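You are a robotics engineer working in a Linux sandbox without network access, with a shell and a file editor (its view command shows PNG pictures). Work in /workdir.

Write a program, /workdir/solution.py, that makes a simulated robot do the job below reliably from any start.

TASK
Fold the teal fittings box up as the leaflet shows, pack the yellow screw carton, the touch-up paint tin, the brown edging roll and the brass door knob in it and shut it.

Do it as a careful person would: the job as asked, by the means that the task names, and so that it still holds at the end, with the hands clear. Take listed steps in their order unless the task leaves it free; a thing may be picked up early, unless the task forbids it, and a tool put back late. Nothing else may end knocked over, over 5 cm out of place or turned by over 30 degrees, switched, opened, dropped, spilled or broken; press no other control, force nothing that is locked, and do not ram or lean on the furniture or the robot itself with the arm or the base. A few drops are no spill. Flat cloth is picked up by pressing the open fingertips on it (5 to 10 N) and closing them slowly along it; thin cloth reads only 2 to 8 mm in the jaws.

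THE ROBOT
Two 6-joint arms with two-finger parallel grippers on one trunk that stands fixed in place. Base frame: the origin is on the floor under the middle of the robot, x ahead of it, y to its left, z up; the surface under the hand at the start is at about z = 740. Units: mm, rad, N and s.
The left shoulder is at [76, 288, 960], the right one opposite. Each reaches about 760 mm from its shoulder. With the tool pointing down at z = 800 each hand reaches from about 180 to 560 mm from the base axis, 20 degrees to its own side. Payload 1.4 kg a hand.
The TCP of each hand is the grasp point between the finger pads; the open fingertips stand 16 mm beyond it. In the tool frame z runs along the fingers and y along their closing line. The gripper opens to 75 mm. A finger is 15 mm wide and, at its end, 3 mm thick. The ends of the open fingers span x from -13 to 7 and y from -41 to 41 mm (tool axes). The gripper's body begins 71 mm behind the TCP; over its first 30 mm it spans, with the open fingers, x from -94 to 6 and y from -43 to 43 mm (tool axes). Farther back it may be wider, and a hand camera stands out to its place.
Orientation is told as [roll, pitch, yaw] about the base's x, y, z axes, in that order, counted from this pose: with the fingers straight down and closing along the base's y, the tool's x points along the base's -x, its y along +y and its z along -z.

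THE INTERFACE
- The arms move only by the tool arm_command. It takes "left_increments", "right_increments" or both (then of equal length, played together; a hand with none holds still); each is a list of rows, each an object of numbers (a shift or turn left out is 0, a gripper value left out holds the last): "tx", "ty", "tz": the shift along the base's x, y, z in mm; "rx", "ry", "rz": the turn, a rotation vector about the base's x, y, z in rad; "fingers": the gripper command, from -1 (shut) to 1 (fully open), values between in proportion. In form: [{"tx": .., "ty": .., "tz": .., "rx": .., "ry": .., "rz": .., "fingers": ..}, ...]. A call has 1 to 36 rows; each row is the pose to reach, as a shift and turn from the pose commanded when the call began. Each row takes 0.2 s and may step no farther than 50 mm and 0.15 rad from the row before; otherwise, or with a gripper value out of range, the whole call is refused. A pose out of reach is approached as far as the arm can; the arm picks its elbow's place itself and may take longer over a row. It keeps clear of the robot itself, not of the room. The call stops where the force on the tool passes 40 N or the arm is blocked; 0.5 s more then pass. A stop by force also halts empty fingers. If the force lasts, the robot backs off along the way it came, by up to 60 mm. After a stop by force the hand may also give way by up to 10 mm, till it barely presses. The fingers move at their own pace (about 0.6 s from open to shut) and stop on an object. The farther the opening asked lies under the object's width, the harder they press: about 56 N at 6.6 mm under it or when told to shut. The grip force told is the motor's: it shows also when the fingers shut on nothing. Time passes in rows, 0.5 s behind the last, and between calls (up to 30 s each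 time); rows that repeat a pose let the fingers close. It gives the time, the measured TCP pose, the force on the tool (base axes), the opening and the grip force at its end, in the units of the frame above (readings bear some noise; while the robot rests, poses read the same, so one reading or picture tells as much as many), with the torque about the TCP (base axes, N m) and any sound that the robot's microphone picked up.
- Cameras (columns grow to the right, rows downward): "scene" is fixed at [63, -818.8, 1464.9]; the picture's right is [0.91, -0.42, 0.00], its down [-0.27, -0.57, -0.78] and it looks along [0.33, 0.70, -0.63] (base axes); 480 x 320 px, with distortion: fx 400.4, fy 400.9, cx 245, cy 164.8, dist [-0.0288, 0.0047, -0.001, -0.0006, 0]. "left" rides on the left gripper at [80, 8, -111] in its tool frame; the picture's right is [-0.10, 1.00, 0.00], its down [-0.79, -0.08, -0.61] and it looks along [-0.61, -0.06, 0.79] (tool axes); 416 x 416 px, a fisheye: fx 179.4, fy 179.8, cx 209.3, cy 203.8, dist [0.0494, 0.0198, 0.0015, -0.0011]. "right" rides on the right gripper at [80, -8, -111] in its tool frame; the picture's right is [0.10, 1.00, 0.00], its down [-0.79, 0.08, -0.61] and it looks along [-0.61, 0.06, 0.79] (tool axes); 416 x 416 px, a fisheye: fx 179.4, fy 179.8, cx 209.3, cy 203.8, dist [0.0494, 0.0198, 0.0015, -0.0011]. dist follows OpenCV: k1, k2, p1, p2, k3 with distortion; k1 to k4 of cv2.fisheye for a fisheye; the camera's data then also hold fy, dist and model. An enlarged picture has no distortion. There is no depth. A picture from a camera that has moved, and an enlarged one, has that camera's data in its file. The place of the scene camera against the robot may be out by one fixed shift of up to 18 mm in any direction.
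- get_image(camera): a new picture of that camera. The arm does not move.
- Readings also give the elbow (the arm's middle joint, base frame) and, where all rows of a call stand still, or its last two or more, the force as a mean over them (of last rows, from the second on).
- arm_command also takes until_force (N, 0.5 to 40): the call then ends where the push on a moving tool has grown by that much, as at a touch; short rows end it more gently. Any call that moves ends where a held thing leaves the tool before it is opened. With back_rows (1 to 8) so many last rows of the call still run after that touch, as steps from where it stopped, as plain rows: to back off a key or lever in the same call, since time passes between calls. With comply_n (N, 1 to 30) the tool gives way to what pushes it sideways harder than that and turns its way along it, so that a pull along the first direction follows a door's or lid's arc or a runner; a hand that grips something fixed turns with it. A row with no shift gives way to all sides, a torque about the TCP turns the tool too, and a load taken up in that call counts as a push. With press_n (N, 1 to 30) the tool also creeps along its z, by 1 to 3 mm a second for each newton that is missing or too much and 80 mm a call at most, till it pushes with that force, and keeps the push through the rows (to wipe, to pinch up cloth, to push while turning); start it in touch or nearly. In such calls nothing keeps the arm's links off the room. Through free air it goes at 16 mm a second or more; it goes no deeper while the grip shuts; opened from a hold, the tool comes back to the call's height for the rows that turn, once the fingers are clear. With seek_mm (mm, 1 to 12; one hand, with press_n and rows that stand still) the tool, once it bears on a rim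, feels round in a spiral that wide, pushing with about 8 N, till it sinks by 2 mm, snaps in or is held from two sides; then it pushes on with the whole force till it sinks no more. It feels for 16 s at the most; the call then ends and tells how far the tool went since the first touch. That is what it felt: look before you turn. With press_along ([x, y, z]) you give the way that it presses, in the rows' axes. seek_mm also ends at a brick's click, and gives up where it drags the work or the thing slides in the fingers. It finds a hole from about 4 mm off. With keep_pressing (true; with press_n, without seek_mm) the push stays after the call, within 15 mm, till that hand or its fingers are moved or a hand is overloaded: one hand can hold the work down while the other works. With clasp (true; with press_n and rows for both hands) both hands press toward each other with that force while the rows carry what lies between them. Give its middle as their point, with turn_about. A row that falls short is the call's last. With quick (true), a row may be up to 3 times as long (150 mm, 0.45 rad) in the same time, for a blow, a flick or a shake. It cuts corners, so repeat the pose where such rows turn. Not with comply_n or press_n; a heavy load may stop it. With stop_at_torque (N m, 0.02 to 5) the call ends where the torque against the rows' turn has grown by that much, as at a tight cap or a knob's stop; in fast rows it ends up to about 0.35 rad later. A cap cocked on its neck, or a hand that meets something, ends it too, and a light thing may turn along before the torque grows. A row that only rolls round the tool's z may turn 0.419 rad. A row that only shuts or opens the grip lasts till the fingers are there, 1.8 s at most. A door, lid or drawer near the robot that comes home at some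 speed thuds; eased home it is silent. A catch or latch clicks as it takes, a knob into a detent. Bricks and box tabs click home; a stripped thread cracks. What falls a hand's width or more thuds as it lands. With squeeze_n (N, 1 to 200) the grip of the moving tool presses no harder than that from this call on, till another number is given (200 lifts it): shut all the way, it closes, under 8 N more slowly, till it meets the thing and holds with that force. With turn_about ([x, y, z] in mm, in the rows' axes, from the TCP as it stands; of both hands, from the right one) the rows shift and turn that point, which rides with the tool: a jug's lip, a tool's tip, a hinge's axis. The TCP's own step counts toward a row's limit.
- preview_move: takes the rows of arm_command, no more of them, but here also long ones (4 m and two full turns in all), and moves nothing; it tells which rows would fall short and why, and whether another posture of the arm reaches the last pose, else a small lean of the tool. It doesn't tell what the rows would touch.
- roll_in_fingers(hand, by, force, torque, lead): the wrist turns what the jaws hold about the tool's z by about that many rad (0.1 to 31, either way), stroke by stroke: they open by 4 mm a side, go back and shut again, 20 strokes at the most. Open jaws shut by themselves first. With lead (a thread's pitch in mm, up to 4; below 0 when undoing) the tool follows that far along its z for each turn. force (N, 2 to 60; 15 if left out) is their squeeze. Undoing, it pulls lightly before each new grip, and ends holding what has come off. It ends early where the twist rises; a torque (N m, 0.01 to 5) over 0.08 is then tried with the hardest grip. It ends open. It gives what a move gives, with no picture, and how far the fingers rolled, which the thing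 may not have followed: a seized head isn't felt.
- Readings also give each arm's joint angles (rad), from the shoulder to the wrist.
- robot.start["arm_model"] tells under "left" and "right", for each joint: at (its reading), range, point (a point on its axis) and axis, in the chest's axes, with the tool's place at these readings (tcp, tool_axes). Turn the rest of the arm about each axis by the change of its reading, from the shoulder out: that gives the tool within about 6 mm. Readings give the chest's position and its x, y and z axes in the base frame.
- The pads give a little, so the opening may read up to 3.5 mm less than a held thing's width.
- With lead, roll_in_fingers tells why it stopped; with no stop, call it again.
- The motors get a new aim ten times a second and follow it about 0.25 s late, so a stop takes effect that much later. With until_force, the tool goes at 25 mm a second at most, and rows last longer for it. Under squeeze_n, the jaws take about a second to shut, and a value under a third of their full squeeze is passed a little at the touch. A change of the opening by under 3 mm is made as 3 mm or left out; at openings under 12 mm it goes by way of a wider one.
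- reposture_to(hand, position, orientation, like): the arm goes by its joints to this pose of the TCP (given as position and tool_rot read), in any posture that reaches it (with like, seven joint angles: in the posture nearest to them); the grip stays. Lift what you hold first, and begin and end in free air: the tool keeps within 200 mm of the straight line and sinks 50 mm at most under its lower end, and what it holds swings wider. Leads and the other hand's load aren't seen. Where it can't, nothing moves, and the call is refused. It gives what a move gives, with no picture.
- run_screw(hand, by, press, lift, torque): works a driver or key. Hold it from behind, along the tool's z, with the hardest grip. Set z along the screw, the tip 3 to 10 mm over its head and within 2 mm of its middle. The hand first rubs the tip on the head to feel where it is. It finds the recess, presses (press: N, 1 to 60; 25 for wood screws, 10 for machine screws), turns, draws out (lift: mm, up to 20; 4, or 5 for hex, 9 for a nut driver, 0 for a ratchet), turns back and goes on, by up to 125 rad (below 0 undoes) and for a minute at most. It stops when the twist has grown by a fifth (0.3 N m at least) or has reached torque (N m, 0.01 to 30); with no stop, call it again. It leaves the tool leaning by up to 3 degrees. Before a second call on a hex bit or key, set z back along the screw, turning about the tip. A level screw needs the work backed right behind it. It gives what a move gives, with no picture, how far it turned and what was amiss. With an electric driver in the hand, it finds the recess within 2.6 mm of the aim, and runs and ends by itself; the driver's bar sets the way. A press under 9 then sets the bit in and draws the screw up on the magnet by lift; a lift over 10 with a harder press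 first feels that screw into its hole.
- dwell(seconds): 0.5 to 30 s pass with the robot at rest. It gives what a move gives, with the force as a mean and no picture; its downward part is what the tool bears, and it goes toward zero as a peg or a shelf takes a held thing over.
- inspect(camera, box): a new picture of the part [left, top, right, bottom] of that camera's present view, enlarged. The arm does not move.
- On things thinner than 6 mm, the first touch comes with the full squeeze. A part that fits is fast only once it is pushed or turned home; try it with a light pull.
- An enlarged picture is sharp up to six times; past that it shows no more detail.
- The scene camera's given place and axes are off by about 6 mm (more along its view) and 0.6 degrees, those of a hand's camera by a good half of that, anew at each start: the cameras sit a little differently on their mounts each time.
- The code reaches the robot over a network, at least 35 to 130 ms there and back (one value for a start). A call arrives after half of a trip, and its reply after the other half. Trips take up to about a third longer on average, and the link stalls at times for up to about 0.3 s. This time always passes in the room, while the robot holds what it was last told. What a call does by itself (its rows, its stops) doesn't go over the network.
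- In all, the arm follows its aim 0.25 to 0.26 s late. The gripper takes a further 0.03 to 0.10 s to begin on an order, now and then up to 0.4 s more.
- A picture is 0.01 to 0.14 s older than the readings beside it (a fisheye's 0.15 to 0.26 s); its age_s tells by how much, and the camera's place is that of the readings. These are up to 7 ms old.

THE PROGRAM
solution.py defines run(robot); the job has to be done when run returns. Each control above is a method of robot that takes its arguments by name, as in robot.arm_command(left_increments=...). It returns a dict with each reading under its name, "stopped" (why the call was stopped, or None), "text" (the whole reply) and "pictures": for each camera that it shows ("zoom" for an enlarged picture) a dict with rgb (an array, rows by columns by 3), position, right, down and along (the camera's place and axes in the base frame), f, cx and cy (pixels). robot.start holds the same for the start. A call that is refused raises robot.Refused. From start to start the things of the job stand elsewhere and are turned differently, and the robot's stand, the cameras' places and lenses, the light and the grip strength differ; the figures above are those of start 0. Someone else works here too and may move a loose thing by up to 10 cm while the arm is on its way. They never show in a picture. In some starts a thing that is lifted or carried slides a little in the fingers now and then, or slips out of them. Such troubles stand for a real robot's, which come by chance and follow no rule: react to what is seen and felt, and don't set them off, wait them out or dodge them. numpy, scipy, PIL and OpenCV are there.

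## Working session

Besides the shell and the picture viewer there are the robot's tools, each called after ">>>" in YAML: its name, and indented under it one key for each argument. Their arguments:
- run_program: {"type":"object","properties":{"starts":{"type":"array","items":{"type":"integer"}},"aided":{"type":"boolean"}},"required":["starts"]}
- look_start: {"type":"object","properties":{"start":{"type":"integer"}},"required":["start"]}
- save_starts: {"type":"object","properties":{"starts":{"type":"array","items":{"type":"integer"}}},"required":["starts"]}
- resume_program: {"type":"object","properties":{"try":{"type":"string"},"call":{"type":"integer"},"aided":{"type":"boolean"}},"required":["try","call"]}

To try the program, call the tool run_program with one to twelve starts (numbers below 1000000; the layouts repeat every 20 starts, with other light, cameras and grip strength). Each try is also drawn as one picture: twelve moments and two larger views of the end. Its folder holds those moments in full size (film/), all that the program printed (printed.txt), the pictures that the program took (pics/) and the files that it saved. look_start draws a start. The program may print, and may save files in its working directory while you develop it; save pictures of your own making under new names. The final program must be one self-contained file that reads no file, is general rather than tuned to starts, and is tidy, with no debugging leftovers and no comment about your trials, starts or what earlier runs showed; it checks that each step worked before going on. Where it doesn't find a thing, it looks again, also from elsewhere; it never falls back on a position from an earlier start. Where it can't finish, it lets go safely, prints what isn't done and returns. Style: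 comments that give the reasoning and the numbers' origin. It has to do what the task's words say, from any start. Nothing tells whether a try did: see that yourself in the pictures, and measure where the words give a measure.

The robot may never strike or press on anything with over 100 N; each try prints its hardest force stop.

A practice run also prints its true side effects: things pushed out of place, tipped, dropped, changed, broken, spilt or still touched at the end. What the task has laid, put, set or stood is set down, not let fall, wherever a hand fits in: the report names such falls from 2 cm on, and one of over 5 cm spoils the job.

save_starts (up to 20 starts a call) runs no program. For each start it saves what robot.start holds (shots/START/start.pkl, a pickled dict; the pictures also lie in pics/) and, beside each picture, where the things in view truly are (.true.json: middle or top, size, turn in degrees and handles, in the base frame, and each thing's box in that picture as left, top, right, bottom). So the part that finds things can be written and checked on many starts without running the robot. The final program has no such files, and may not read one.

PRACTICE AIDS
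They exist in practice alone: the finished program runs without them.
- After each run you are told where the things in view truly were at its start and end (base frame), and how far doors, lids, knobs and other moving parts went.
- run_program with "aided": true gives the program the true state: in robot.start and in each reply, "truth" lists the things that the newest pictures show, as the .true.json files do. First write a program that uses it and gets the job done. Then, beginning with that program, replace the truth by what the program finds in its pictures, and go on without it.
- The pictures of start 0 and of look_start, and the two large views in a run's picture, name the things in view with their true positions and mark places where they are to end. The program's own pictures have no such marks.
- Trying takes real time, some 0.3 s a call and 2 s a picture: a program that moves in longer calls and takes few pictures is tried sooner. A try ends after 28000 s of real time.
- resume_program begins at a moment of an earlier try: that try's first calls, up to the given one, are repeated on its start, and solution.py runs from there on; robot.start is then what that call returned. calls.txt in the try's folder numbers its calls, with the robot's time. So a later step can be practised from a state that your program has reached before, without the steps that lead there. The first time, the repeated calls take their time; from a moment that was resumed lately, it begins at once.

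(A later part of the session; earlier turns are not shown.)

```bash
cd /workdir && cat src/p5_room.py
```

```text
# ---------------------------------------------------------------- the things to pack

def yellowness(view):
    return np.clip(((view.rgb[..., 1] - view.rgb[..., 2]) / (view.rgb.sum(-1) + 30) - 0.08) / 0.08, 0, 1)


def tealness(view):
    return np.clip(-view.warmth / 0.15, 0, 1)


def brownness(view):
    red, green, _ = np.moveaxis(cv2.GaussianBlur(view.rgb, (0, 0), 0.7), -1, 0)
    return np.clip(((red - green) / (red + green + 1) - 0.12) / 0.06, 0, 1)


def lightness(view):
    return np.log(view.rgb[..., 1] + 10)


def drabness(view):
    """Neither teal nor yellow."""
    return (1 - tealness(view)) * (1 - yellowness(view))


def teal_lightness(view):
    """The tin's lid is a paler teal than the card."""
    teal = view.warmth < -0.05
    return np.where(teal, lightness(view), np.median(lightness(view)[teal]))


# A thing shows by a colour: on a face at a height, with half-sizes (one if round) and a hole, and some way
# down its sides.  The least contrast that counts is some 60 % of what a good picture gives.
Mark = namedtuple('Mark', 'colour height half hole skirt least')
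# Its mark from afar, from close by and in the box, the width that is gripped, and its place in the box (u, v).
Thing = namedtuple('Thing', 'far near boxed width slot')
CARTON = Mark(yellowness, 24, (31, 21), 0, 24, 0.55)
TIN = Mark(tealness, 30, (21,), 0, 4, 0.5)
KNOB = Mark(yellowness, 19, (16,), 0, 4, 0.5)
ROLL_FACE = Mark(brownness, 22, (27,), 0, 22, 0.2)
THINGS = {
    'screw carton': Thing(CARTON, CARTON, CARTON, 42, (31, 45)),
    'paint tin': Thing(TIN, TIN, TIN._replace(colour=teal_lightness, least=0.42), 42, (-27, 40)),
    # The roll is nearly the table's colour, but its core is a light ring.
    'edging roll': Thing(ROLL_FACE, Mark(lightness, 22, (15,), 12, 0, 0.2),
                         ROLL_FACE._replace(colour=drabness, least=0.45), 54, (33, -42)),
    'door knob': Thing(KNOB, KNOB, KNOB, 32, (-25, -42)),
}


def mark_pattern(mark, yaw, drift, cell):
    """Weights that give the mean colour on the mark less the mean around it; drift is where its foot appears."""
    around = np.arange(-60, 61, cell)
    inside = np.zeros((len(around),) * 2, np.float32)
    for part in np.linspace(0, mark.skirt / mark.height, 6):
        x, y = around[None] - part * drift[0], around[:, None] - part * drift[1]
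        if len(mark.half) == 1:
            depth = mark.half[0] - np.hypot(x, y)
        else:
            depth = np.minimum(mark.half[0] - abs(x * cosd(yaw) + y * sind(yaw)),
                               mark.half[1] - abs(y * cosd(yaw) - x * sind(yaw)))
        inside = np.maximum(inside, np.clip(depth / cell + 0.5, 0, 1))
    inside *= np.hypot(around[None], around[:, None]) >= mark.hole
    border = 2 * int((4 if mark.hole else 10) / cell) + 1
    rim = cv2.dilate(inside, cv2.getStructuringElement(cv2.MORPH_ELLIPSE, (border, border))) - inside
    return (inside / inside.sum() - rim / rim.sum()).astype(np.float32)


def best_match(seen, mark, xs, ys, yaws, drift=(0, 0), allowed=True):
    yaws = yaws if len(mark.half) > 1 else [0]
    scores = np.array([cv2.filter2D(seen.astype(np.float32), -1, mark_pattern(mark, yaw, drift, xs[1] - xs[0]))
                       for yaw in yaws]) * allowed
    turn, row, column = np.unravel_index(scores.argmax(), scores.shape)
    return np.array([xs[column], ys[row], yaws[turn]], float), scores.max()


def pinpoint(mark, view, near, floor=0):
    """The mark's place within 32 mm of where it is thought to be, and its contrast, from one close picture."""
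    around = np.arange(-90, 91)
    xs, ys = near[0] + around, near[1] + around
    points = ground(xs, ys, floor + mark.height)
    seen = view.sample(mark.colour(view), points)
    drift = (view.eye[:2] - near[:2]) * mark.height / (view.eye[2] - TABLE - floor)
    allowed = np.hypot(around[None], around[:, None]) < 32
    place, _ = best_match(seen, mark, xs, ys, np.arange(0, 180, 12), drift, allowed)
    return best_match(seen, mark, xs, ys, place[2] + np.arange(-8, 9, 2), drift, allowed)


def spot(thing, views, allowed):
    """The thing's place on the whole table, or None; steep, near views count most, and the best has to confirm it."""
    points = ground(MAP_X, MAP_Y, thing.far.height)
    weights = np.array([view.in_sight(points) * (view.eye[2] - TABLE) ** 2 / norm(points - view.eye) ** 4 for view in views])
    seen = np.array([view.sample(thing.far.colour(view), points) for view in views])
    seen = (seen * weights).sum(0) / (weights.sum(0) + 1e-8)
    found = []
    for _ in range(4):
        guess, contrast = best_match(seen, thing.far, MAP_X, MAP_Y, np.arange(0, 180, 15), allowed=allowed)
        around = norm(points[..., :2] - guess[:2]) < 40
        place, close_contrast = pinpoint(thing.near, views[weights[:, around].min(1).argmax()], guess)
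        found.append((contrast / thing.far.least + close_contrast / thing.near.least, place))
        allowed = allowed & ~around
    score, place = max(found, key=lambda candidate: candidate[0])
    return place if score > 2 else None


# ---------------------------------------------------------------- keeping clear

# The hand as balls in the fingertips' frame: x, y, z, radius, and the share of the opening added to y.
HAND = np.array([(x, y * k, z, radius, share * k) for x, y, z, radius, share in (
    (0, 0, -8, 8, 0.5), (-30, 4, -42, 12, 0.5), (-4, 6, -45, 11, 0.5), (-4, 11, -78, 12, 0.5), (-84, 10, -82, 12, 0.5),
    (-91, 43, -124, 12, 0), (-3, 55, -113, 12, 0), (-47, 50, -118, 12, 0)) for k in (1, -1)]
                + [(-47, 0, -150, 38, 0), (-47, 0, -217, 55, 0), (86, 0, -135, 22, 0), (50, 0, -151, 10, 0), (20, 0, -158, 10, 0)])
FINGER_BALLS = 6
# The robot keeps its hands off its mounting block (front, top) and the arms' feet (radius, top), as preview_move tells.
BLOCK, COLUMN, OWN_MARGIN = (160, 860), (56, 1015), 10
ARMS_APART = 25                             # two hands' readings can be out against each other by 20 mm
THING_RADIUS = 34
AMPLE = 20                                  # mm of clearance past which more is no better


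def hand_centres(gap):
    return HAND[:, :3] + np.outer(HAND[:, 4], [0, gap, 0])


def balls(side, poses, gap):
    """Centres and radii of balls that hold the hand, the wrist's motor and the forearm, and the joint angles.

    The robot refuses a move at which these balls of its two arms are about to touch, as preview_move tells."""
    joints = solve(side, poses)
    _, pivots, axes = chain(side, joints)
    hand = apply(poses, hand_centres(gap))
    motor = pivots[..., 4:5, :] + 65 * axes[..., 4:5, :]
    forearm = pivots[..., 3:4, :] + np.linspace(0, 1, 5)[:, None] * (pivots[..., 2:3, :] - pivots[..., 3:4, :])
    return np.concatenate([hand, motor, forearm], -2), np.r_[HAND[:, 3], 36, 60, [38] * 4], joints


def gap_between(centres, radii, others, other_radii):
    """Least distance between two sets of balls, for each of a stack of the first."""
    distances = norm(centres[..., :, None, :] - others[..., None, :, :])
    return (distances - radii[:, None] - other_radii).min((-1, -2))


def off_body(points):
    """Distance from the block and the feet."""
    x, y, z = np.moveaxis(points, -1, 0)
    beside = np.array([x - BLOCK[0], np.hypot(x - 60, abs(y) - FOOT) - COLUMN[0]])
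    above = np.array([z - BLOCK[1], z - COLUMN[1]])
    return (np.hypot(np.maximum(beside, 0), np.maximum(above, 0)) + np.minimum(np.maximum(beside, above), 0)).min(0)


def cell_of(points):
    return tuple(np.clip((points[..., k] - axis[0]) / CELL + 0.5, 0, len(axis) - 1).astype(int)
                 for k, axis in ((1, MAP_Y), (0, MAP_X)))


class Room:
    """What stands on the table, and where the table ends."""

    def __init__(self, arms):
        self.arms = arms
        self.free = np.full((len(MAP_Y), len(MAP_X)), 200.0)    # distance to anything that must stay untouched
        self.bare = self.free                                   # distance to anything that isn't bare table
        self.charted = False
        self.edge = (0, 0)                                      # the near edge, as x = a y + b
        self.things = {}                                        # name: x, y, yaw
        self.barred = []                                        # (side, pose) that the robot would not go to

    def chart(self, views, box):
        """Table is what shows as wood from several sides; what never does, beyond the near edge, stands on it."""
        points = ground(MAP_X, MAP_Y, 0)
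        seen = np.array([card_or_wood(view.sample(view.warmth, points)) for view in views])
        sight = np.array([view.in_sight(points) for view in views])
        wood = ((seen < 0) & sight).sum(0) >= np.maximum(0.4 * sight.sum(0), 1)
        blank = np.isfinite(box.depth(np.array([400, 0, 1e5]), points.reshape(-1, 3) - [400, 0, 1e5]))
        table = cv2.morphologyEx((wood | blank.reshape(wood.shape)).astype(np.uint8), cv2.MORPH_OPEN, np.ones((5, 5)))
        rows = abs(MAP_Y) < 450
        ys, xs = MAP_Y[rows], MAP_X[table[rows].argmax(1)]
        slope = np.median((xs[100:] - xs[:-100]) / (100 * CELL))
        self.edge = slope, np.median(xs - slope * ys)
        self.bare = CELL * distance_transform_edt(cv2.morphologyEx(table, cv2.MORPH_CLOSE, np.ones((3, 3))))
        # Patches narrower than 60 mm are the things to pack, their shadows and the table's joints.
        taken = ((table == 0) & (self.inside_edge(points) > 120)).astype(np.uint8)
        self.free = CELL * distance_transform_edt(cv2.morphologyEx(taken, cv2.MORPH_OPEN, np.ones((15, 15))) == 0)

    def distance(self, points, things=()):
        """From the fixtures, and from these things."""
        return np.min([self.free[cell_of(points)]]
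                      + [norm(points[..., :2] - self.things[name][:2]) - THING_RADIUS for name in things], 0)

    def inside_edge(self, points):
        return points[..., 0] - np.polyval(self.edge, points[..., 1])

    def clearance(self, side, poses, gap=40, things=()):
        """The tightest margin at each pose, in mm; a joint's last rad counts as 150 mm."""
        centres, radii, joints = balls(side, poses, gap)
        z = centres[..., 2]
        # The robot's own limits go by what its joints read, not by where the hand truly is.
        joints = joints - self.arms[side].errors[:6]
        margins = [150 * (np.minimum(joints - JOINT_LOW, JOINT_HIGH - joints) - 0.05),
                   180 * (1 - np.cos(joints[..., 2:3] - 0.24)) - 13,    # a stretched arm is read least well
                   off_body(apply(chain(side, joints)[0], hand_centres(gap))) - HAND[:, 3] - OWN_MARGIN,
                   off_body(centres[..., :len(HAND), :]) - HAND[:, 3],
                   2 * (z - radii - TABLE)[..., FINGER_BALLS:],
                   np.maximum(self.distance(centres), z - TABLE - 280) - radii - 8]
        margins += [np.maximum(norm(centres[..., :2] - self.things[name][:2]) - THING_RADIUS, z - TABLE - 30) - radii
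                    for name in things]
        margins += [norm(centres - balls(side, pose, gap)[0]).max(-1, keepdims=True) / 2 - 16
                    for barred_side, pose in self.barred if barred_side == side]
        return np.concatenate(margins, -1).min(-1)
```

```bash
cd /workdir && sed -n 335,375p src/p8_job.py; cat dev/hooks.py; grep -n "def pick_options" -A48 src/p7_moves.py
```

```text
        """While one hand pinches the double wall, the other pushes its top down till the tabs click into their slots."""
        left, right = self.arms[LEFT], self.arms[RIGHT]
        self.bring(FRONT_PLACE, locking_needs())
        self.rest(right)
        self.press(left, BASE_PRESS, 12)
        self.roll_front(right)
        clicks, pinch = self.motion.clicks, right.aim()
        self.lift_off(left)
        self.press(left, WALL_PRESS, 24)
        thickness = min(right.width, DOUBLE_WALL)
        # The pinch's friction holds the wall up, so it drops as the fingers open.  Should the tabs swing
        # past their slots, the fingers close again, but with so much play that they only guide the wall.
        self.move(right, Way(pinch, 15), hold=2)
        for play in (0.8, 0.2, 1.3, -0.4):
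            if self.motion.clicks > clicks:
                break
            for newtons, gap in ((8, thickness + play), (24, 15)):
                self.move(left, self.way(WALL_PRESS, None, pressing(newtons)), hold=2)
                self.move(right, Way(pinch, gap), hold=2)
        self.move(right, [Way(pinch, 30), Way(pinch), Way(raised(pinch, 70))], squeeze=200)
        self.lift_off(left)
        self.locked = self.motion.clicks > clicks
        if self.locked:
            # A push right over the inner wall takes it all the way down.
            self.press(left, shift(3, 0, -2) @ WALL_PRESS, 20)
            self.lift_off(left)
            self.loose = NONE_LOOSE
            for part, angle in LOCKED.items():
                self.eyes.expect(part, angle, 0.3)
            self.eyes.rigid.update(LOCKED)
        self.look()

    def form_front(self):
        # A side that leans out holds its ear too high for the wall to go over it; a grip sets it upright.
        for side in BOTH:
            if self.box.angles[SIDE_NEXT_TO[side]] < 81:
                self.take_hold(self.side_grips(side))
        if self.total(FRONT) < 110 and apply(panel_frame('inner wall', self.box.angles), [-178.7, 0, 0])[2] < 42:
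            self.curl_front()
        else:
            self.lock_front()

# ======== dev fault injection (not part of the final program)
import json
HOOK=set(); DONE=set()
def pick_hooks(robot,table):
    c=[t for t in robot.start['truth'] if t['name']=='teal fittings box'][0]['centre']
    def centre(n): return [t for t in json.load(open(f'/workdir/shots/{n}/pics/000_scene.true.json'))['things'] if t['name']=='teal fittings box'][0]['centre']
    n=min(range(20),key=lambda n:norm(np.subtract(centre(n),c))); HOOK.update(table.get(n,'').split(',')); print('layout',n,'hooks',HOOK)
def once(tag):
    if tag in HOOK and tag not in DONE: DONE.add(tag); quiet('HOOK',tag); return True
_crease=Job.crease
def crease(self,arm,grip,start,top,end,seconds):
    if np.ndim(top)==0 and top==OVERFOLD and once('under '+self.loose.creases[0]): top,end=131,78
    _crease(self,arm,grip,start,top,end,seconds)
Job.crease=crease
Job.is_folded=lambda self,part:self.box.angles[part]>=(68 if 'under '+part in DONE else DONE_FROM)
_rb=Job.raise_back
def raise_back(self):
    global KNOCKED_BELOW
    keep=KNOCKED_BELOW
    if once('jam'): KNOCKED_BELOW=0
    try: _rb(self)
    finally: KNOCKED_BELOW=keep
Job.raise_back=raise_back
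_c2=Motion.call
def slipping(self,name,**kw):
    j=JOB[0] if JOB else None
    if name=='arm_command' and j and j.carried:
        arm,thing,_=j.carried; key=arm.name+'_increments'; who=caller()
        for where,part in (('early',0.15),('midway',0.55),('late',0.97)):
            if key in kw and 'hover' in who and j.locked and once(f'slip {thing} {where}'):
                rows=kw[key][:max(1,int(part*len(kw[key])))]; n=len(rows)
                _c2(self,name,**{key:rows+[dict(rows[-1],fingers=min(1,(arm.width+8)/37.5-1))]*2+[dict(rows[-1],fingers=-1)]*0})
                r=_c2(self,name,**{key:[dict(fingers=-1)]*3})
                return dict(r,stopped=f'stopped in row {n} ({arm.name} hand): the held thing left the tool; the commanded pose is now the measured one')
    return _c2(self,name,**kw)
Motion.call=slipping
_run2=run
def run(robot):
    pick_hooks(robot,HOOKS); _run2(robot)
229:def pick_options(thing, card, packing):
230-    """In the thing's own frame.  For packing there is one lean, and the carton is taken across its width."""
231-    walls = card[card[:, 2] > GRIP_HEIGHT]
232-    if len(thing.near.half) == 1:
233-        ways = [(heading, thing.width) for heading in range(0, 360, 20)]
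234-    else:
235-        ways = [(heading, 2 * thing.near.half[heading % 180 == 0]) for heading in range(0, 360, 180 if packing else 90)]
236-    choices = []
237-    for (heading, width), tilt in itertools.product(ways, [PACKING_TILT] if packing else (20, 10, 30, 0, 38, -12, -24)):
238-        pose = shift(0, 0, GRIP_HEIGHT) @ pointing(heading, tilt)
239-        gap = min(width + 24, 75)
240-        cramped = 8 - norm(apply(pose, hand_centres(gap)[:FINGER_BALLS])[:, None] - walls).min(initial=8)
241-        choices += options(BOTH, [pose, raised(pose, 65)], gap, card,
242-                           abs(tilt - 15) / 5 + (width - thing.width) / 2 + 5 * cramped, Grip(pose, width))
243-    return choices
244-
245-
246-def slot_options(thing, angles, side):
247-    """The left pair is gripped along the box and the right pair across it: there the fingers have room."""
248-    card, choices = card_points(angles), []
249-    for heading in (-90, 90) if thing.slot[1] > 0 else (0, 180):
250-        grip = shift(*thing.slot, CARD + 0.5 + GRIP_HEIGHT) @ pointing(heading, PACKING_TILT)
251-        choices += options([side], [grip, raised(grip, 62)], thing.width + 9, card, 0, grip)
252-    return choices
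253-
254-
255-PUSH_V, FLAP_V = 40, -50
256-BENT_FROM = 28                              # a lid with more set than this gives way sooner than the back wall
257-TUCKED_FROM = 168                           # the turn of the lid at which the flap's edge is below the wall's top
258-SHUT_FROM = 177.8                           # a lid that lies flush is seen at 178 to 179, as its edge sinks out of sight
259-
260-
261-def lid_push(total, start):
262-    """Shut fingers push the lid up by its far edge and then down by its face; the back wall takes most of the turn first.
263-
264-    A lid that has been bent before is pushed next to its crease, till the wall stands."""
265-    turned = total - sum(map(start.get, BACK))
266-    wall = min(88 + 2 * np.clip((total - 140) / 15, 0, 1), start['back wall'] + 0.85 * turned)
267-    lid = panel_frame('lid', {'back wall': wall, 'lid': total - wall})
268-    if start['lid'] > BENT_FROM:
269-        hand = pointing(-90, 15, -np.clip(130 - total, 8, 45))
270-        wall_stands = min(total - turned + (88 - start['back wall']) / 0.85, 144)
271-        place = np.interp(total, [wall_stands, 150], [145, 215])
272-    else:
273-        hand = pointing(-90, np.interp(total, [15, 95], [38, 15]), -np.interp(total, [15, 95, 170], [35, 5, 8]))
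274-        if total <= 90:
275-            return shift(*apply(lid, [269, PUSH_V, 0]) + 20 * hand[:3, 2] + 4.5 * hand[:3, 1]) @ hand
276-        place = np.interp(total, [90, 150], [248, 215])
277-    return shift(*apply(lid, [place, PUSH_V, 0]) + 3 * sind(total) * hand[:3, 1]) @ hand
```

```bash
cd /workdir && cat src/p2_arm.py
```

```text
# ---------------------------------------------------------------- the arms

# The arm's model (robot.start["arm_model"]) as links and axes, from the foot out.
LINKS = [shift(60, 0, 960), shift(20, 0, 0), shift(0, 0, 264) @ rot(1, -90),
         shift(245, 0, 60) @ rot(1, 90), shift(0, 0, -74), np.eye(4)]
FLANGE = shift(-44, 0, -166.3) @ DOWN @ TIP
AXES = [2, 1, 1, 1, 0, 2]
FOOT = 300
# The joints' ranges; the elbow is also kept from going straight and from folding onto itself.
JOINT_LOW = np.array([-2.58, -1.53, 0.45, -4.67, -1.53, -2.05])
JOINT_HIGH = np.array([2.58, 2.05, 2.88, -1.61, 1.53, 2.05])
REACH = 512                                 # from the shoulder to the wrist, with the elbow near its limit
# Measured on the arm: how far each joint trails its command through friction (rad),
# how stiff it is (N m / rad), and the rough masses (kg) that sag the links.
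FRICTION = np.array([3.8, 16, 9.5, 11.5, 9.5, 8]) / 1000
STIFFNESS = np.array([80, 80, 80, 20, 10, 10])
MASSES = np.array([1.24, 0.85, 0.46, 0.35, 0.7])
NO_PUSH = (0, 0, 0)
EMPTY_JAWS = 0.9                            # shut fingers read less than this; the pads give, so 3 mm of card reads about 2

# A way-point: the pose, the opening (None keeps it, 0 grips) and the force to exert.
Way = namedtuple('Way', 'pose gap push', defaults=(None, NO_PUSH))


def chain(side, joints):
    """Fingertip pose, and a point on and the direction of each joint's axis."""
    pose, points, axes = shift(0, FOOT * side, 0), [], []
    for i, (link, axis) in enumerate(zip(LINKS, AXES)):
        pose = pose @ link @ rot(axis, np.degrees(joints[..., i]))
        points.append(pose[..., :3, 3])
        axes.append(pose[..., :3, axis])
    return pose @ FLANGE, np.stack(points, -2), np.stack(axes, -2)


def solve(side, pose, reach=np.inf):
    """Joint angles for fingertip poses, elbow up.  The wrist stops at the reach; without one the elbow passes its limit."""
    wrist = pose @ np.linalg.inv(FLANGE)
    x, y, z = np.moveaxis(wrist[..., :3, 3] - [60, FOOT * side, 960], -1, 0)
    swing = np.arctan2(y, x)
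    local = rot(2, -np.degrees(swing)) @ wrist
    pitch = np.arctan2(local[..., 0, 2], local[..., 2, 2])
    roll = np.arcsin(np.clip(-local[..., 1, 2], -1, 1))
    spin = np.arctan2(local[..., 1, 0], local[..., 1, 1])
    x, z = np.hypot(x, y) - 20 + 74 * np.sin(pitch), z + 74 * np.cos(pitch)
    x, z = np.array([x, z]) * np.minimum(1, reach / np.hypot(x, z))
    upper, fore, span = 264, np.hypot(245, 60), np.hypot(x, z)
    cosine = (upper ** 2 + span ** 2 - fore ** 2) / (2 * upper * span)
    shoulder = np.arctan2(x, z) - np.arccos(np.clip(cosine, -1, 1))
    elbow = np.arctan2(x - upper * np.sin(shoulder), z - upper * np.cos(shoulder)) - shoulder + np.arctan2(60, 245)
    too_far = np.maximum(span - upper - fore, 0)
    return np.stack([swing, shoulder, elbow - too_far / 100, pitch - shoulder - elbow, roll, spin], -1)


def sag_torques(side, joints):
    """What the arm's own weight puts on each joint (N m)."""
    tip, points, axes = chain(side, joints)
    centres = np.array([points[1:3].mean(0), points[2:4].mean(0), points[3:5].mean(0), points[4],
                        apply(tip, [-44, 0, -116])])
    return np.array([np.cross(centres[max(j - 1, 0):] - points[j], [0, 0, -9.81]) @ axes[j] @ MASSES[max(j - 1, 0):]
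                     for j in range(6)]) / 1000


def rows_between(start, end, step, turn):
    slide, twist = difference(start, end)
    return max(norm(slide) / step, np.degrees(norm(twist)) / turn)


class Arm:
    """One arm.  Its joints truly stand at their reading plus an error that Eyes estimates."""

    def __init__(self, side):
        self.side, self.name = side, SIDE_NAME[side]
        self.errors = np.zeros(21)          # see error_terms
        self.gap = 75.0
        self.push = np.zeros(3)
        self.sense = np.zeros(6)            # which way each joint last turned, -1 to 1
        self.bias = np.zeros(6)             # what settling has added to the commands
        self.in_step = False                # whether the commanded pose is known exactly
        self.joints = self.wanted = self.command = self.width = None

    def read(self, reply):
        rotation = Rotation.from_euler('xyz', reply[self.name + '_tool_rot']).as_matrix()
        self.joints = solve(self.side, make_pose(rotation, reply[self.name + '_position']) @ DOWN @ TIP)
        self.width = reply[self.name + '_gripper_width']

    def restart(self):
        """After a stop both arms go on from about where they stand."""
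        self.wanted, self.command = self.joints, chain(self.side, self.joints)[0]
        self.push, self.bias, self.in_step = np.zeros(3), np.zeros(6), False

    def error_terms(self, joints):
        """Joint errors per unit of: 6 offsets, 6 backlashes, 3 flexes and 6 leftovers at this pose."""
        return np.hstack([np.eye(6), np.diag(self.sense), np.diag(sag_torques(self.side, joints))[:, 2:5], np.eye(6)])

    def true_joints(self, joints):
        return joints + self.error_terms(joints) @ self.errors

    def tip(self):
        return chain(self.side, self.true_joints(self.joints))[0]

    def aim(self):
        return chain(self.side, self.true_joints(self.wanted))[0]

    def lag(self):
        return self.tip()[:3, 3] - self.aim()[:3, 3]

    def steer(self, pose, push):
        """The pose to command so that the fingertips come to this one, or as near as they can, and exert this force."""
        true = solve(self.side, pose, REACH)
        joints = np.clip(true - self.error_terms(true) @ self.errors, JOINT_LOW, JOINT_HIGH)
        self.sense = np.clip(self.sense + (joints - self.wanted) / 0.0015, -1, 1)
        self.wanted = joints
        tip, points, axes = chain(self.side, joints)
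        torque = np.cross(axes, tip[:3, 3] - points) @ push / 1000
        command = joints + FRICTION * self.sense + self.bias + torque / STIFFNESS
        return chain(self.side, np.clip(command, JOINT_LOW, JOINT_HIGH))[0]


class Motion:
    """Turns way-points into the robot's rows."""

    def __init__(self, robot):
        self.robot = robot
        self.arms = {side: Arm(side) for side in (LEFT, RIGHT)}
        self.clicks = 0
        self.note(robot.start)
        for arm in self.arms.values():
            arm.restart()
            arm.gap = arm.width

    def note(self, reply):
        for arm in self.arms.values():
            arm.read(reply)
        self.clicks += reply['text'].count('click')

    def call(self, name, **arguments):
        try:
            reply = getattr(self.robot, name)(**arguments)
        except self.robot.Refused as refusal:
            raise Trouble(f'{name} was refused: {refusal}') from None
        if 'left_position' in reply:
            self.note(reply)
        return reply

    def get_in_step(self, arm):
        """Rows count from the commanded pose, which only reposture_to sets outright."""
        tcp = chain(arm.side, arm.wanted)[0] @ TCP @ DOWN
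        self.call('reposture_to', hand=arm.name, position=tcp[:3, 3].tolist(),
                  orientation=Rotation.from_matrix(tcp[:3, :3]).as_euler('xyz').tolist())
        arm.command, arm.in_step = chain(arm.side, arm.wanted)[0], True

    def move(self, plan, step=25, turn=6, hold=0, squeeze=None):
        """Run the way-points of one or both arms, in rows of at most step mm, turn degrees and 4 N."""
        plan = {arm: [ways] if isinstance(ways, Way) else ways for arm, ways in plan.items()}
        last = {arm: arm.aim() for arm in plan}
        rows = []
        for i in range(max(map(len, plan.values()))):
            goals = {arm: ways[min(i, len(ways) - 1)] for arm, ways in plan.items()}
            count = max(max(1, rows_between(last[arm], way.pose, step, turn), norm(way.push - arm.push) / 4)
                        for arm, way in goals.items())
            for left in range(int(np.ceil(count - 1e-6)), 0, -1):
                row = {}
                for arm, way in goals.items():
                    last[arm] = blend(last[arm], way.pose, 1 / left)
                    arm.push = arm.push + (way.push - arm.push) / left
                    if way.gap is not None:
                        gap = arm.gap or arm.width
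                        arm.gap = way.gap and gap + (way.gap - gap) / left
                    row[arm] = arm.steer(last[arm], arm.push), None if way.gap is None else arm.gap
                rows.append(row)
        self.send(rows + rows[-1:] * hold, squeeze)

    def send(self, rows, squeeze=None, resumes=2):
        gripping = [arm.name for arm in self.arms.values()
                    if arm.gap == 0 and arm.width > EMPTY_JAWS and rows[-1].get(arm, (None, None))[1] is None]
        # Friction and force terms lengthen some rows; split those that near the robot's limits.
        queue, last = [], {arm: arm.command for arm in rows[0]}
        for row in rows:
            count = 1 + int(max(rows_between(last[arm] @ TCP, pose @ TCP, 49, 8.4) for arm, (pose, _) in row.items()))
            queue += [{arm: (blend(last[arm], pose, (k + 1) / count), gap) for arm, (pose, gap) in row.items()}
                      for k in range(count)]
            last = {arm: pose for arm, (pose, _) in row.items()}
        for first in range(0, len(queue), 36):
            arguments = {} if squeeze is None else {'squeeze_n': squeeze}
            for arm in last:
                increments = arguments[arm.name + '_increments'] = []
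                for row in queue[first:first + 36]:
                    pose, gap = row[arm]
                    values = np.concatenate(difference(arm.command @ TCP, pose @ TCP)).tolist()
                    increments.append(dict(zip(('tx', 'ty', 'tz', 'rx', 'ry', 'rz'), values)))
                    if gap is not None:
                        increments[-1]['fingers'] = float(np.clip(gap / 37.5 - 1, -1, 1))
                arm.command = pose
            reply = self.call('arm_command', **arguments)
            # A springy panel that brushes both fingers also counts as held, but it does no harm when that leaves them.
            parted = re.search(r'row (\d+) \((\w+) hand\): the held thing left', reply['stopped'] or '')
            if parted and parted[2] not in gripping and resumes:
                commands = {arm: (arm.command, None) for arm in self.arms.values()}
                for arm in self.arms.values():
                    arm.command, arm.in_step = chain(arm.side, arm.joints)[0], False
                rest = queue[min(first + int(parted[1]), len(queue)) - 1:]
                return self.send([{**commands, **row} for row in rest], squeeze, resumes - 1)
            if reply['stopped'] or 'out of reach' in reply['text']:
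                barred = [(arm.side, arm.aim()) for arm in last if f'{arm.name} hand out of reach' in reply['text']]
                for arm in self.arms.values():
                    arm.restart()
                raise Trouble(reply['stopped'] or 'a pose was out of reach', barred)

    def settle(self, arm, within=2.2):
        """Creep up on the aim by what the readings say is missing."""
        for _ in range(2):
            if norm(arm.lag()) < within:
                return
            missing = arm.wanted - arm.joints
            missing[abs(missing) < 0.001] = 0
            sense = np.where(missing, np.sign(missing), arm.sense)
            command = solve(arm.side, arm.command) + 0.8 * (missing + FRICTION * (sense - arm.sense))
            arm.sense, arm.bias = sense, np.clip(command - arm.wanted - FRICTION * sense, -0.02, 0.02)
            self.send([{arm: (chain(arm.side, command)[0], None)}])
```

```bash
cd /workdir && for n in 173 162 161; do echo "=== $n"; grep -n -i -E "left the tool|HOOK|packing|moving the|blocked|Not done|is folded" runs/079_start$n/full.txt | cut -c1-220 | head -40; done; head -c 3000 /tmp/a.txt
```

```text
=== 173
30:55 -- moving the screw carton aside 102.5
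42:66 -- moving the paint tin aside 122.6
54:77 -- moving the door knob aside 142.6
58:80 TROUBLE moving the door knob aside it is not where it should be
66:91 -- moving the door knob aside 171.8
73:102 -- moving the door knob aside 192.0
285:313 !! roll_front<lock_front<form_front ['stopped in row 5 (right hand): the held thing left the tool; the comma']
286:313 ['stopped in row 5 (right hand): the held thing left the tool; the commanded pose is now the measured one']
478:519 -- packing the screw carton 965.3
489:528 !! travel<travel<hover ['stopped in row 4 (left hand): the held thing left the tool; the comman']
490:528 ['stopped in row 4 (left hand): the held thing left the tool; the commanded pose is now the measured one']
491:528 TROUBLE packing the screw carton stopped in row 4 (left hand): the held thing left the tool; the commanded pose is now the measured one
499:542 -- packing the screw carton 1007.1
512:555 -- packing the screw carton 1031.1
526:568 -- packing the paint tin 1052.5
539:580 -- packing the edging roll 1073.1
551:591 -- packing the door knob 1095.1
=== 162
29:53 -- moving the screw carton aside 101.1
41:64 -- moving the paint tin aside 123.2
53:75 -- moving the edging roll aside 142.1
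64:85 -- moving the door knob aside 163.6
449:471 !! prise<raise_panel<stepped ['stopped in row 5 (left hand): the arm was blocked (hand on something o']
450:471 ['stopped in row 5 (left hand): the arm was blocked (hand on something outside); the commanded pose is now the measured one']
451:471 TROUBLE folding the flap in stopped in row 5 (left hand): the arm was blocked (hand on something outside); the commanded pose is now the measured one
511:539 -- packing the screw carton 1071.9
520:547 HOOK slip screw carton late
525:549 TROUBLE packing the screw carton stopped in row 14 (left hand): the held thing left the tool; the commanded pose is now the measured one
533:563 -- packing the screw carton 1120.3
540:565 -- packing the screw carton 1124.9
541:565 -- packing the paint tin 1124.9
553:576 -- packing the edging roll 1146.3
561:583 HOOK slip edging roll early
564:585 TROUBLE packing the edging roll stopped in row 2 (right hand): the held thing left the tool; the commanded pose is now the measured one
572:599 -- packing the edging roll 1190.6
585:612 -- packing the edging roll 1216.7
598:624 -- packing the door knob 1236.9
606:630 !! travel<travel<hover ['stopped in row 5 (right hand): the held thing left the tool; the comma']
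607:630 ['stopped in row 5 (right hand): the held thing left the tool; the commanded pose is now the measured one']
608:630 TROUBLE packing the door knob stopped in row 5 (right hand): the held thing left the tool; the commanded pose is now the measured one
616:644 -- packing the door knob 1274.6
629:657 -- packing the door knob 1301.0
=== 161
30:55 -- moving the screw carton aside 105.9
42:66 -- moving the paint tin aside 126.1
53:76 -- moving the door knob aside 145.9
312:322 !! lock_front<form_front<stepped ['stopped in row 3 (right hand): the held thing left the tool; the comma']
313:322 ['stopped in row 3 (right hand): the held thing left the tool; the commanded pose is now the measured one']
499:523 -- packing the screw carton 1011.8
515:538 -- packing the paint tin 1039.0
521:543 HOOK slip paint tin midway
524:545 TROUBLE packing the paint tin stopped in row 12 (left hand): the held thing left the tool; the commanded pose is now the measured one
532:559 -- packing the paint tin 1082.5
539:561 -- packing the paint tin 1087.1
551:574 TROUBLE packing the paint tin it is not where it should be
559:585 -- packing the paint tin 1140.8
566:587 -- packing the paint tin 1145.4
569:589 TROUBLE packing the paint tin it is not where it should be
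577:600 -- packing the paint tin 1175.4
start14 calls 335 pics 165 t 699 cpu 66 right front [385, 30, -13] locking the [460, 30, 38] left wing in[335, -120, 45] right wing i[335, -90, 38] flap in[335, -120, 52] raising the [355, -10, 38] shutting the[385, -10, 45]
   low []
   warn
     ('ding the flap in', 1, 'room', -25, 'table', (np.int64(2), np.int64(0)), 8, 'prise')
     ('ding the flap in', 1, 'room', -37, 'table', (np.int64(5), np.int64(1)), 6, 'prise')
     ('ding the flap in', 1, 'room', -41, 'table', (np.int64(0), np.int64(1)), 16, 'prise')
     ('ding the flap in', 1, 'room', -41, 'table', (np.int64(6), np.int64(1)), 7, 'prise')
     ('ding the flap in', 1, 'room', -52, 'table', (np.int64(0), np.int64(1)), 16, 'prise')
     ('ding the flap in', 1, 'room', -52, 'table', (np.int64(4), np.int64(1)), 5, 'prise')
start17 calls 334 pics 165 t 691 cpu 63 left side up[380, 0, 0] left back ea[415, 0, 13] right front [415, 0, -13] locking the [460, 30, 38] left wing in[305, -60, 45] raising the [355, -10, 38] shutting the[385, -10, 45]
   low []
   warn
     ('he right wing in', -1, 'card', -13, 'send/prise row 0/6 ball 18 at [ 31. -97.  50.]')
     ('he right wing in', -1, 'card', -13, 'send/prise row 0/7 ball 18 at [ 31. -97.  50.]')
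     ('he right wing in', -1, 'card', -14, 'send/prise row 6/7 ball 18 at [ 47. -97.  50.]')
     ('he right wing in', -1, 'card', -21, 'send/prise row 1/8 ball 18 at [ 39. -97.  50.]')
     ('he right wing in', -1, 'room', -33, 'table', (np.int64(2), np.int64(1)), 8, 'prise')
     ('he right wing in', -1, 'room', -54, 'table', (np.int64(5), np.int64(0)), 6, 'prise')
```

```bash
cd /workdir && cat dev/devlog.py | head -120; ls runs/079_start162
```

```text
# ======== dev harness (not part of the final program)
import pickle, sys, os, time, glob
np.set_printoptions(precision=1,suppress=True,linewidth=200,legacy='1.25')
CFG=dict(resume=None,override=False,stop=None,verbose=True,troubles=99)
N=[0]; SPENT={}; JL=[]; TRUTH={}; TRACKS=[]; CK={}; JOB=[]; PICS={}; LAST={}
SHORT={p:''.join(w[0] for w in p.split()) for p in CREASES}; SHORT.update({'lid':'lid','flap':'flap'})
def note_truth(r):
    for t in r.get('truth',[]):
        TRUTH[t['name'].replace('teal fittings box ','').replace('lid wing','wing').replace('lid flap','flap')]=(N[0],t)
def tang(p): return TRUTH[p][1]['now'] if p in TRUTH else np.nan
def tplace():
    if 'teal fittings box' not in TRUTH: return np.full(3,np.nan)
    b=TRUTH['teal fittings box'][1]; return np.array([*b['centre'][:2],(b['yaw']+270)%360-180])
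def say(*a):
    if CFG['verbose']: print(N[0],*a)
    with open('full.txt','a') as f: print(N[0],*a,file=f)
def quiet(*a):
    with open('full.txt','a') as f: print(N[0],*a,file=f)
def ints(x): return ','.join('%.0f'%v for v in x)
def caller():
    f=sys._getframe(2); names=[]
    while f:
        if f.f_code.co_name not in('call','send','move','_logged','slipping','<listcomp>','until','run','_until','_run','<genexpr>','_track','_picture'): names.append(f.f_code.co_name)
        if f.f_code.co_name=='run': break
        f=f.f_back
    return '<'.join(names[:3])
_call=Motion.call
def _logged(self,name,**kw):
    t0=time.time(); q0={s:a.joints for s,a in self.arms.items()}
    r=_call(self,name,**kw); N[0]+=1; SPENT[name]=SPENT.get(name,np.zeros(2))+[1,time.time()-t0]; LAST['t']=r.get('t',LAST.get('t'))
    for a in self.arms.values():
        if a.name+'_increments' in kw: JL.append((N[0],caller(),a.side,q0[a.side],a.joints,a.wanted,solve(a.side,a.command),a.sense.copy(),a.push.copy(),len(kw[a.name+'_increments'])))
    pass; note_truth(r); LAST['r']=r
    odd=[l for l in r['text'].split('\n') if l and not l.startswith(('stops so far','t:','left_','right_','chest','left joints','right joints'))]
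    if name=='arm_command' and JOB:
        j=JOB[0]; inv=np.linalg.inv(j.box.pose)
        for a in self.arms.values():
            if a.name+'_increments' in kw or r['stopped'] or norm(a.push)>1:
                quiet(caller(),a.name[0],ints(apply(inv,a.aim()[:3,3])),'lag',ints(inv[:3,:3]@a.lag()),'F',ints(inv[:3,:3]@r[a.name+'_contact_force']),'w%.1f'%a.width,
                      ' '.join(f'{SHORT[p]}{tang(p)}' for p in (j.loose.creases if j.loose else ()) if TRUTH.get(p,(0,))[0]==N[0]))
        if odd: say('!!',caller(),[o[:70] for o in odd]); quiet(odd)
    return r
Motion.call=_logged
_vinit=View.__init__
def _view(self,picture,gains,arm=None):
    _vinit(self,picture,gains,arm); self.n=N[0]
    PICS[N[0]]=(dict(picture),gains,arm and (arm.side,arm.joints.copy(),arm.sense.copy()),{k:v[1] for k,v in TRUTH.items()})
View.__init__=_view
_agr=Eyes.agrees
def _agrees(self,views):
    LAST['tally']=sum(v.outline_tally(self.box) for v in views); LAST['box']=self.box; return _agr(self,views) or CFG['override']
Eyes.agrees=_agrees
_track0=Eyes.track
def _track(self,views,slack,loose=NONE_LOOSE):
    rec=dict(n=N[0],state=self.state.copy(),cov=self.covariance.copy(),views=[v.n for v in views],slack=slack,loose=loose and (loose.creases,np.array(loose.choices)),
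             truth={p:tang(p) for p in CREASES},tplace=tplace(),who=caller()); before=self.box.place
    ok=_track0(self,views,slack,loose); rec['after']=self.state.copy(); TRACKS.append(rec)
    tally=LAST['tally']; B=LAST['box']; A=B.angles
    bad=[p for p in CREASES if abs(A[p]-tang(p))>(6 if p not in FRONT+BACK else 12) and TRUTH[p][0]>=views[0].n]
    show=[p for p in CREASES if p in bad or (loose and p in loose.creases)]
    (say if bad or not ok else quiet)('see',rec['who'],'OK' if ok else 'NO',ints(tally),'at',ints(B.place),'by',ints(B.place-before),'err',ints(B.place-tplace()),
        *[f'{SHORT[p]} {A[p]:.0f}/{tang(p)}'+'*'*(p in bad) for p in show])
    if CFG['override']:
        for p in bad: self.expect(p,tang(p),2)
        return True
    return ok
Eyes.track=_track
def dump(j):
    plain=lambda o,skip=():{k:v for k,v in vars(o).items() if k not in skip}
    return pickle.dumps(dict(arms={s:plain(a) for s,a in j.arms.items()},clicks=j.motion.clicks,state=j.eyes.state,cov=j.eyes.covariance,room=plain(j.room,("arms",)),
        job=plain(j,('motion','arms','eyes','room','scene','loose','carried')),loose=j.loose and tuple(j.loose),scene=PICS[0],truth=TRUTH))
def restore(j,blob):
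    d=pickle.loads(blob)
    for s,a in j.arms.items(): vars(a).update(d['arms'][s])
    j.motion.clicks=d['clicks']; j.eyes.state,j.eyes.covariance=d['state'],d['cov']; j.eyes.publish(); vars(j.room).update(d['room']); vars(j).update(d['job'])
    j.loose=Loose(*d['loose']) if d['loose'] else NONE_LOOSE; TRUTH.update(d['truth']); j.room.arms=j.arms; j.room.barred=[]
    if j.locked:
        for p,a in LOCKED.items(): j.eyes.expect(p,a,0.3)
        j.eyes.rigid.update(LOCKED)
    j.eyes.rigid-={p for p in LID_FLAPS if j.box.angles[p]>4}
class Halt(BaseException): pass
_until0=Job.until
def _until(self,what,done,step,tries):
    if LAST.get('skip'):
        if what!=LAST['skip']: return
        LAST['skip']=None
    if CFG['stop'] and CFG['stop'] in what: CK[N[0]]=(what,dump(self)); raise Halt
    def stepped():
        CK[N[0]]=(what,dump(self)); quiet('--',what,LAST.get('t'))
        try: step()
        except Trouble as t:
            say('TROUBLE',what,t); CFG['troubles']-=1
            if CFG['troubles']<=0: raise Halt
            raise
    _until0(self,what,done,stepped,tries)
Job.until=_until
_jinit=Job.__init__
def _init(self,robot):
    note_truth(robot.start)
    if CFG['resume']:
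        run,call=CFG['resume']; what,blob=pickle.load(open(glob.glob(f'/workdir/runs/{run}_*/ck.pkl' if len(run)==3 else f'/workdir/runs/{run}/ck.pkl')[0],'rb'))[call]
        robot.start.setdefault('pictures',{}); robot.start['pictures']={'scene':pickle.loads(blob)['scene'][0]}
        _jinit(self,robot); restore(self,blob); N[0]=call; LAST['skip']=what
    else: _jinit(self,robot)
    JOB.append(self)
Job.__init__=_init
_pin0=pinpoint
def pinpoint(mark,view,near,floor=0):
    p,c=_pin0(mark,view,near,floor)
    if caller().split('<')[0]!='spot': quiet('pinpoint',caller(),ints(p),'off',ints((p-near)[:2]),'%.2f'%c)
    return p,c
_run=run
def run(robot):
    t0=time.time()
    try: _run(robot)
    except Halt: print('halted')
    finally:
        print('calls',N[0],'real',round(time.time()-t0),'sim',LAST['t'],{k[:5]:ints(v) for k,v in SPENT.items()},'truth',' '.join(f'{SHORT[p]}{tang(p)}' for p in CREASES) if TRUTH else '')
        pickle.dump(CK,open('ck.pkl','wb')); pickle.dump(JL,open('jl.pkl','wb')); pickle.dump((TRACKS,PICS),open('tracks.pkl','wb'))
calls.txt
ck.pkl
film
film.png
full.txt
jl.pkl
pics
printed.txt
solution.py
tracks.pkl
```

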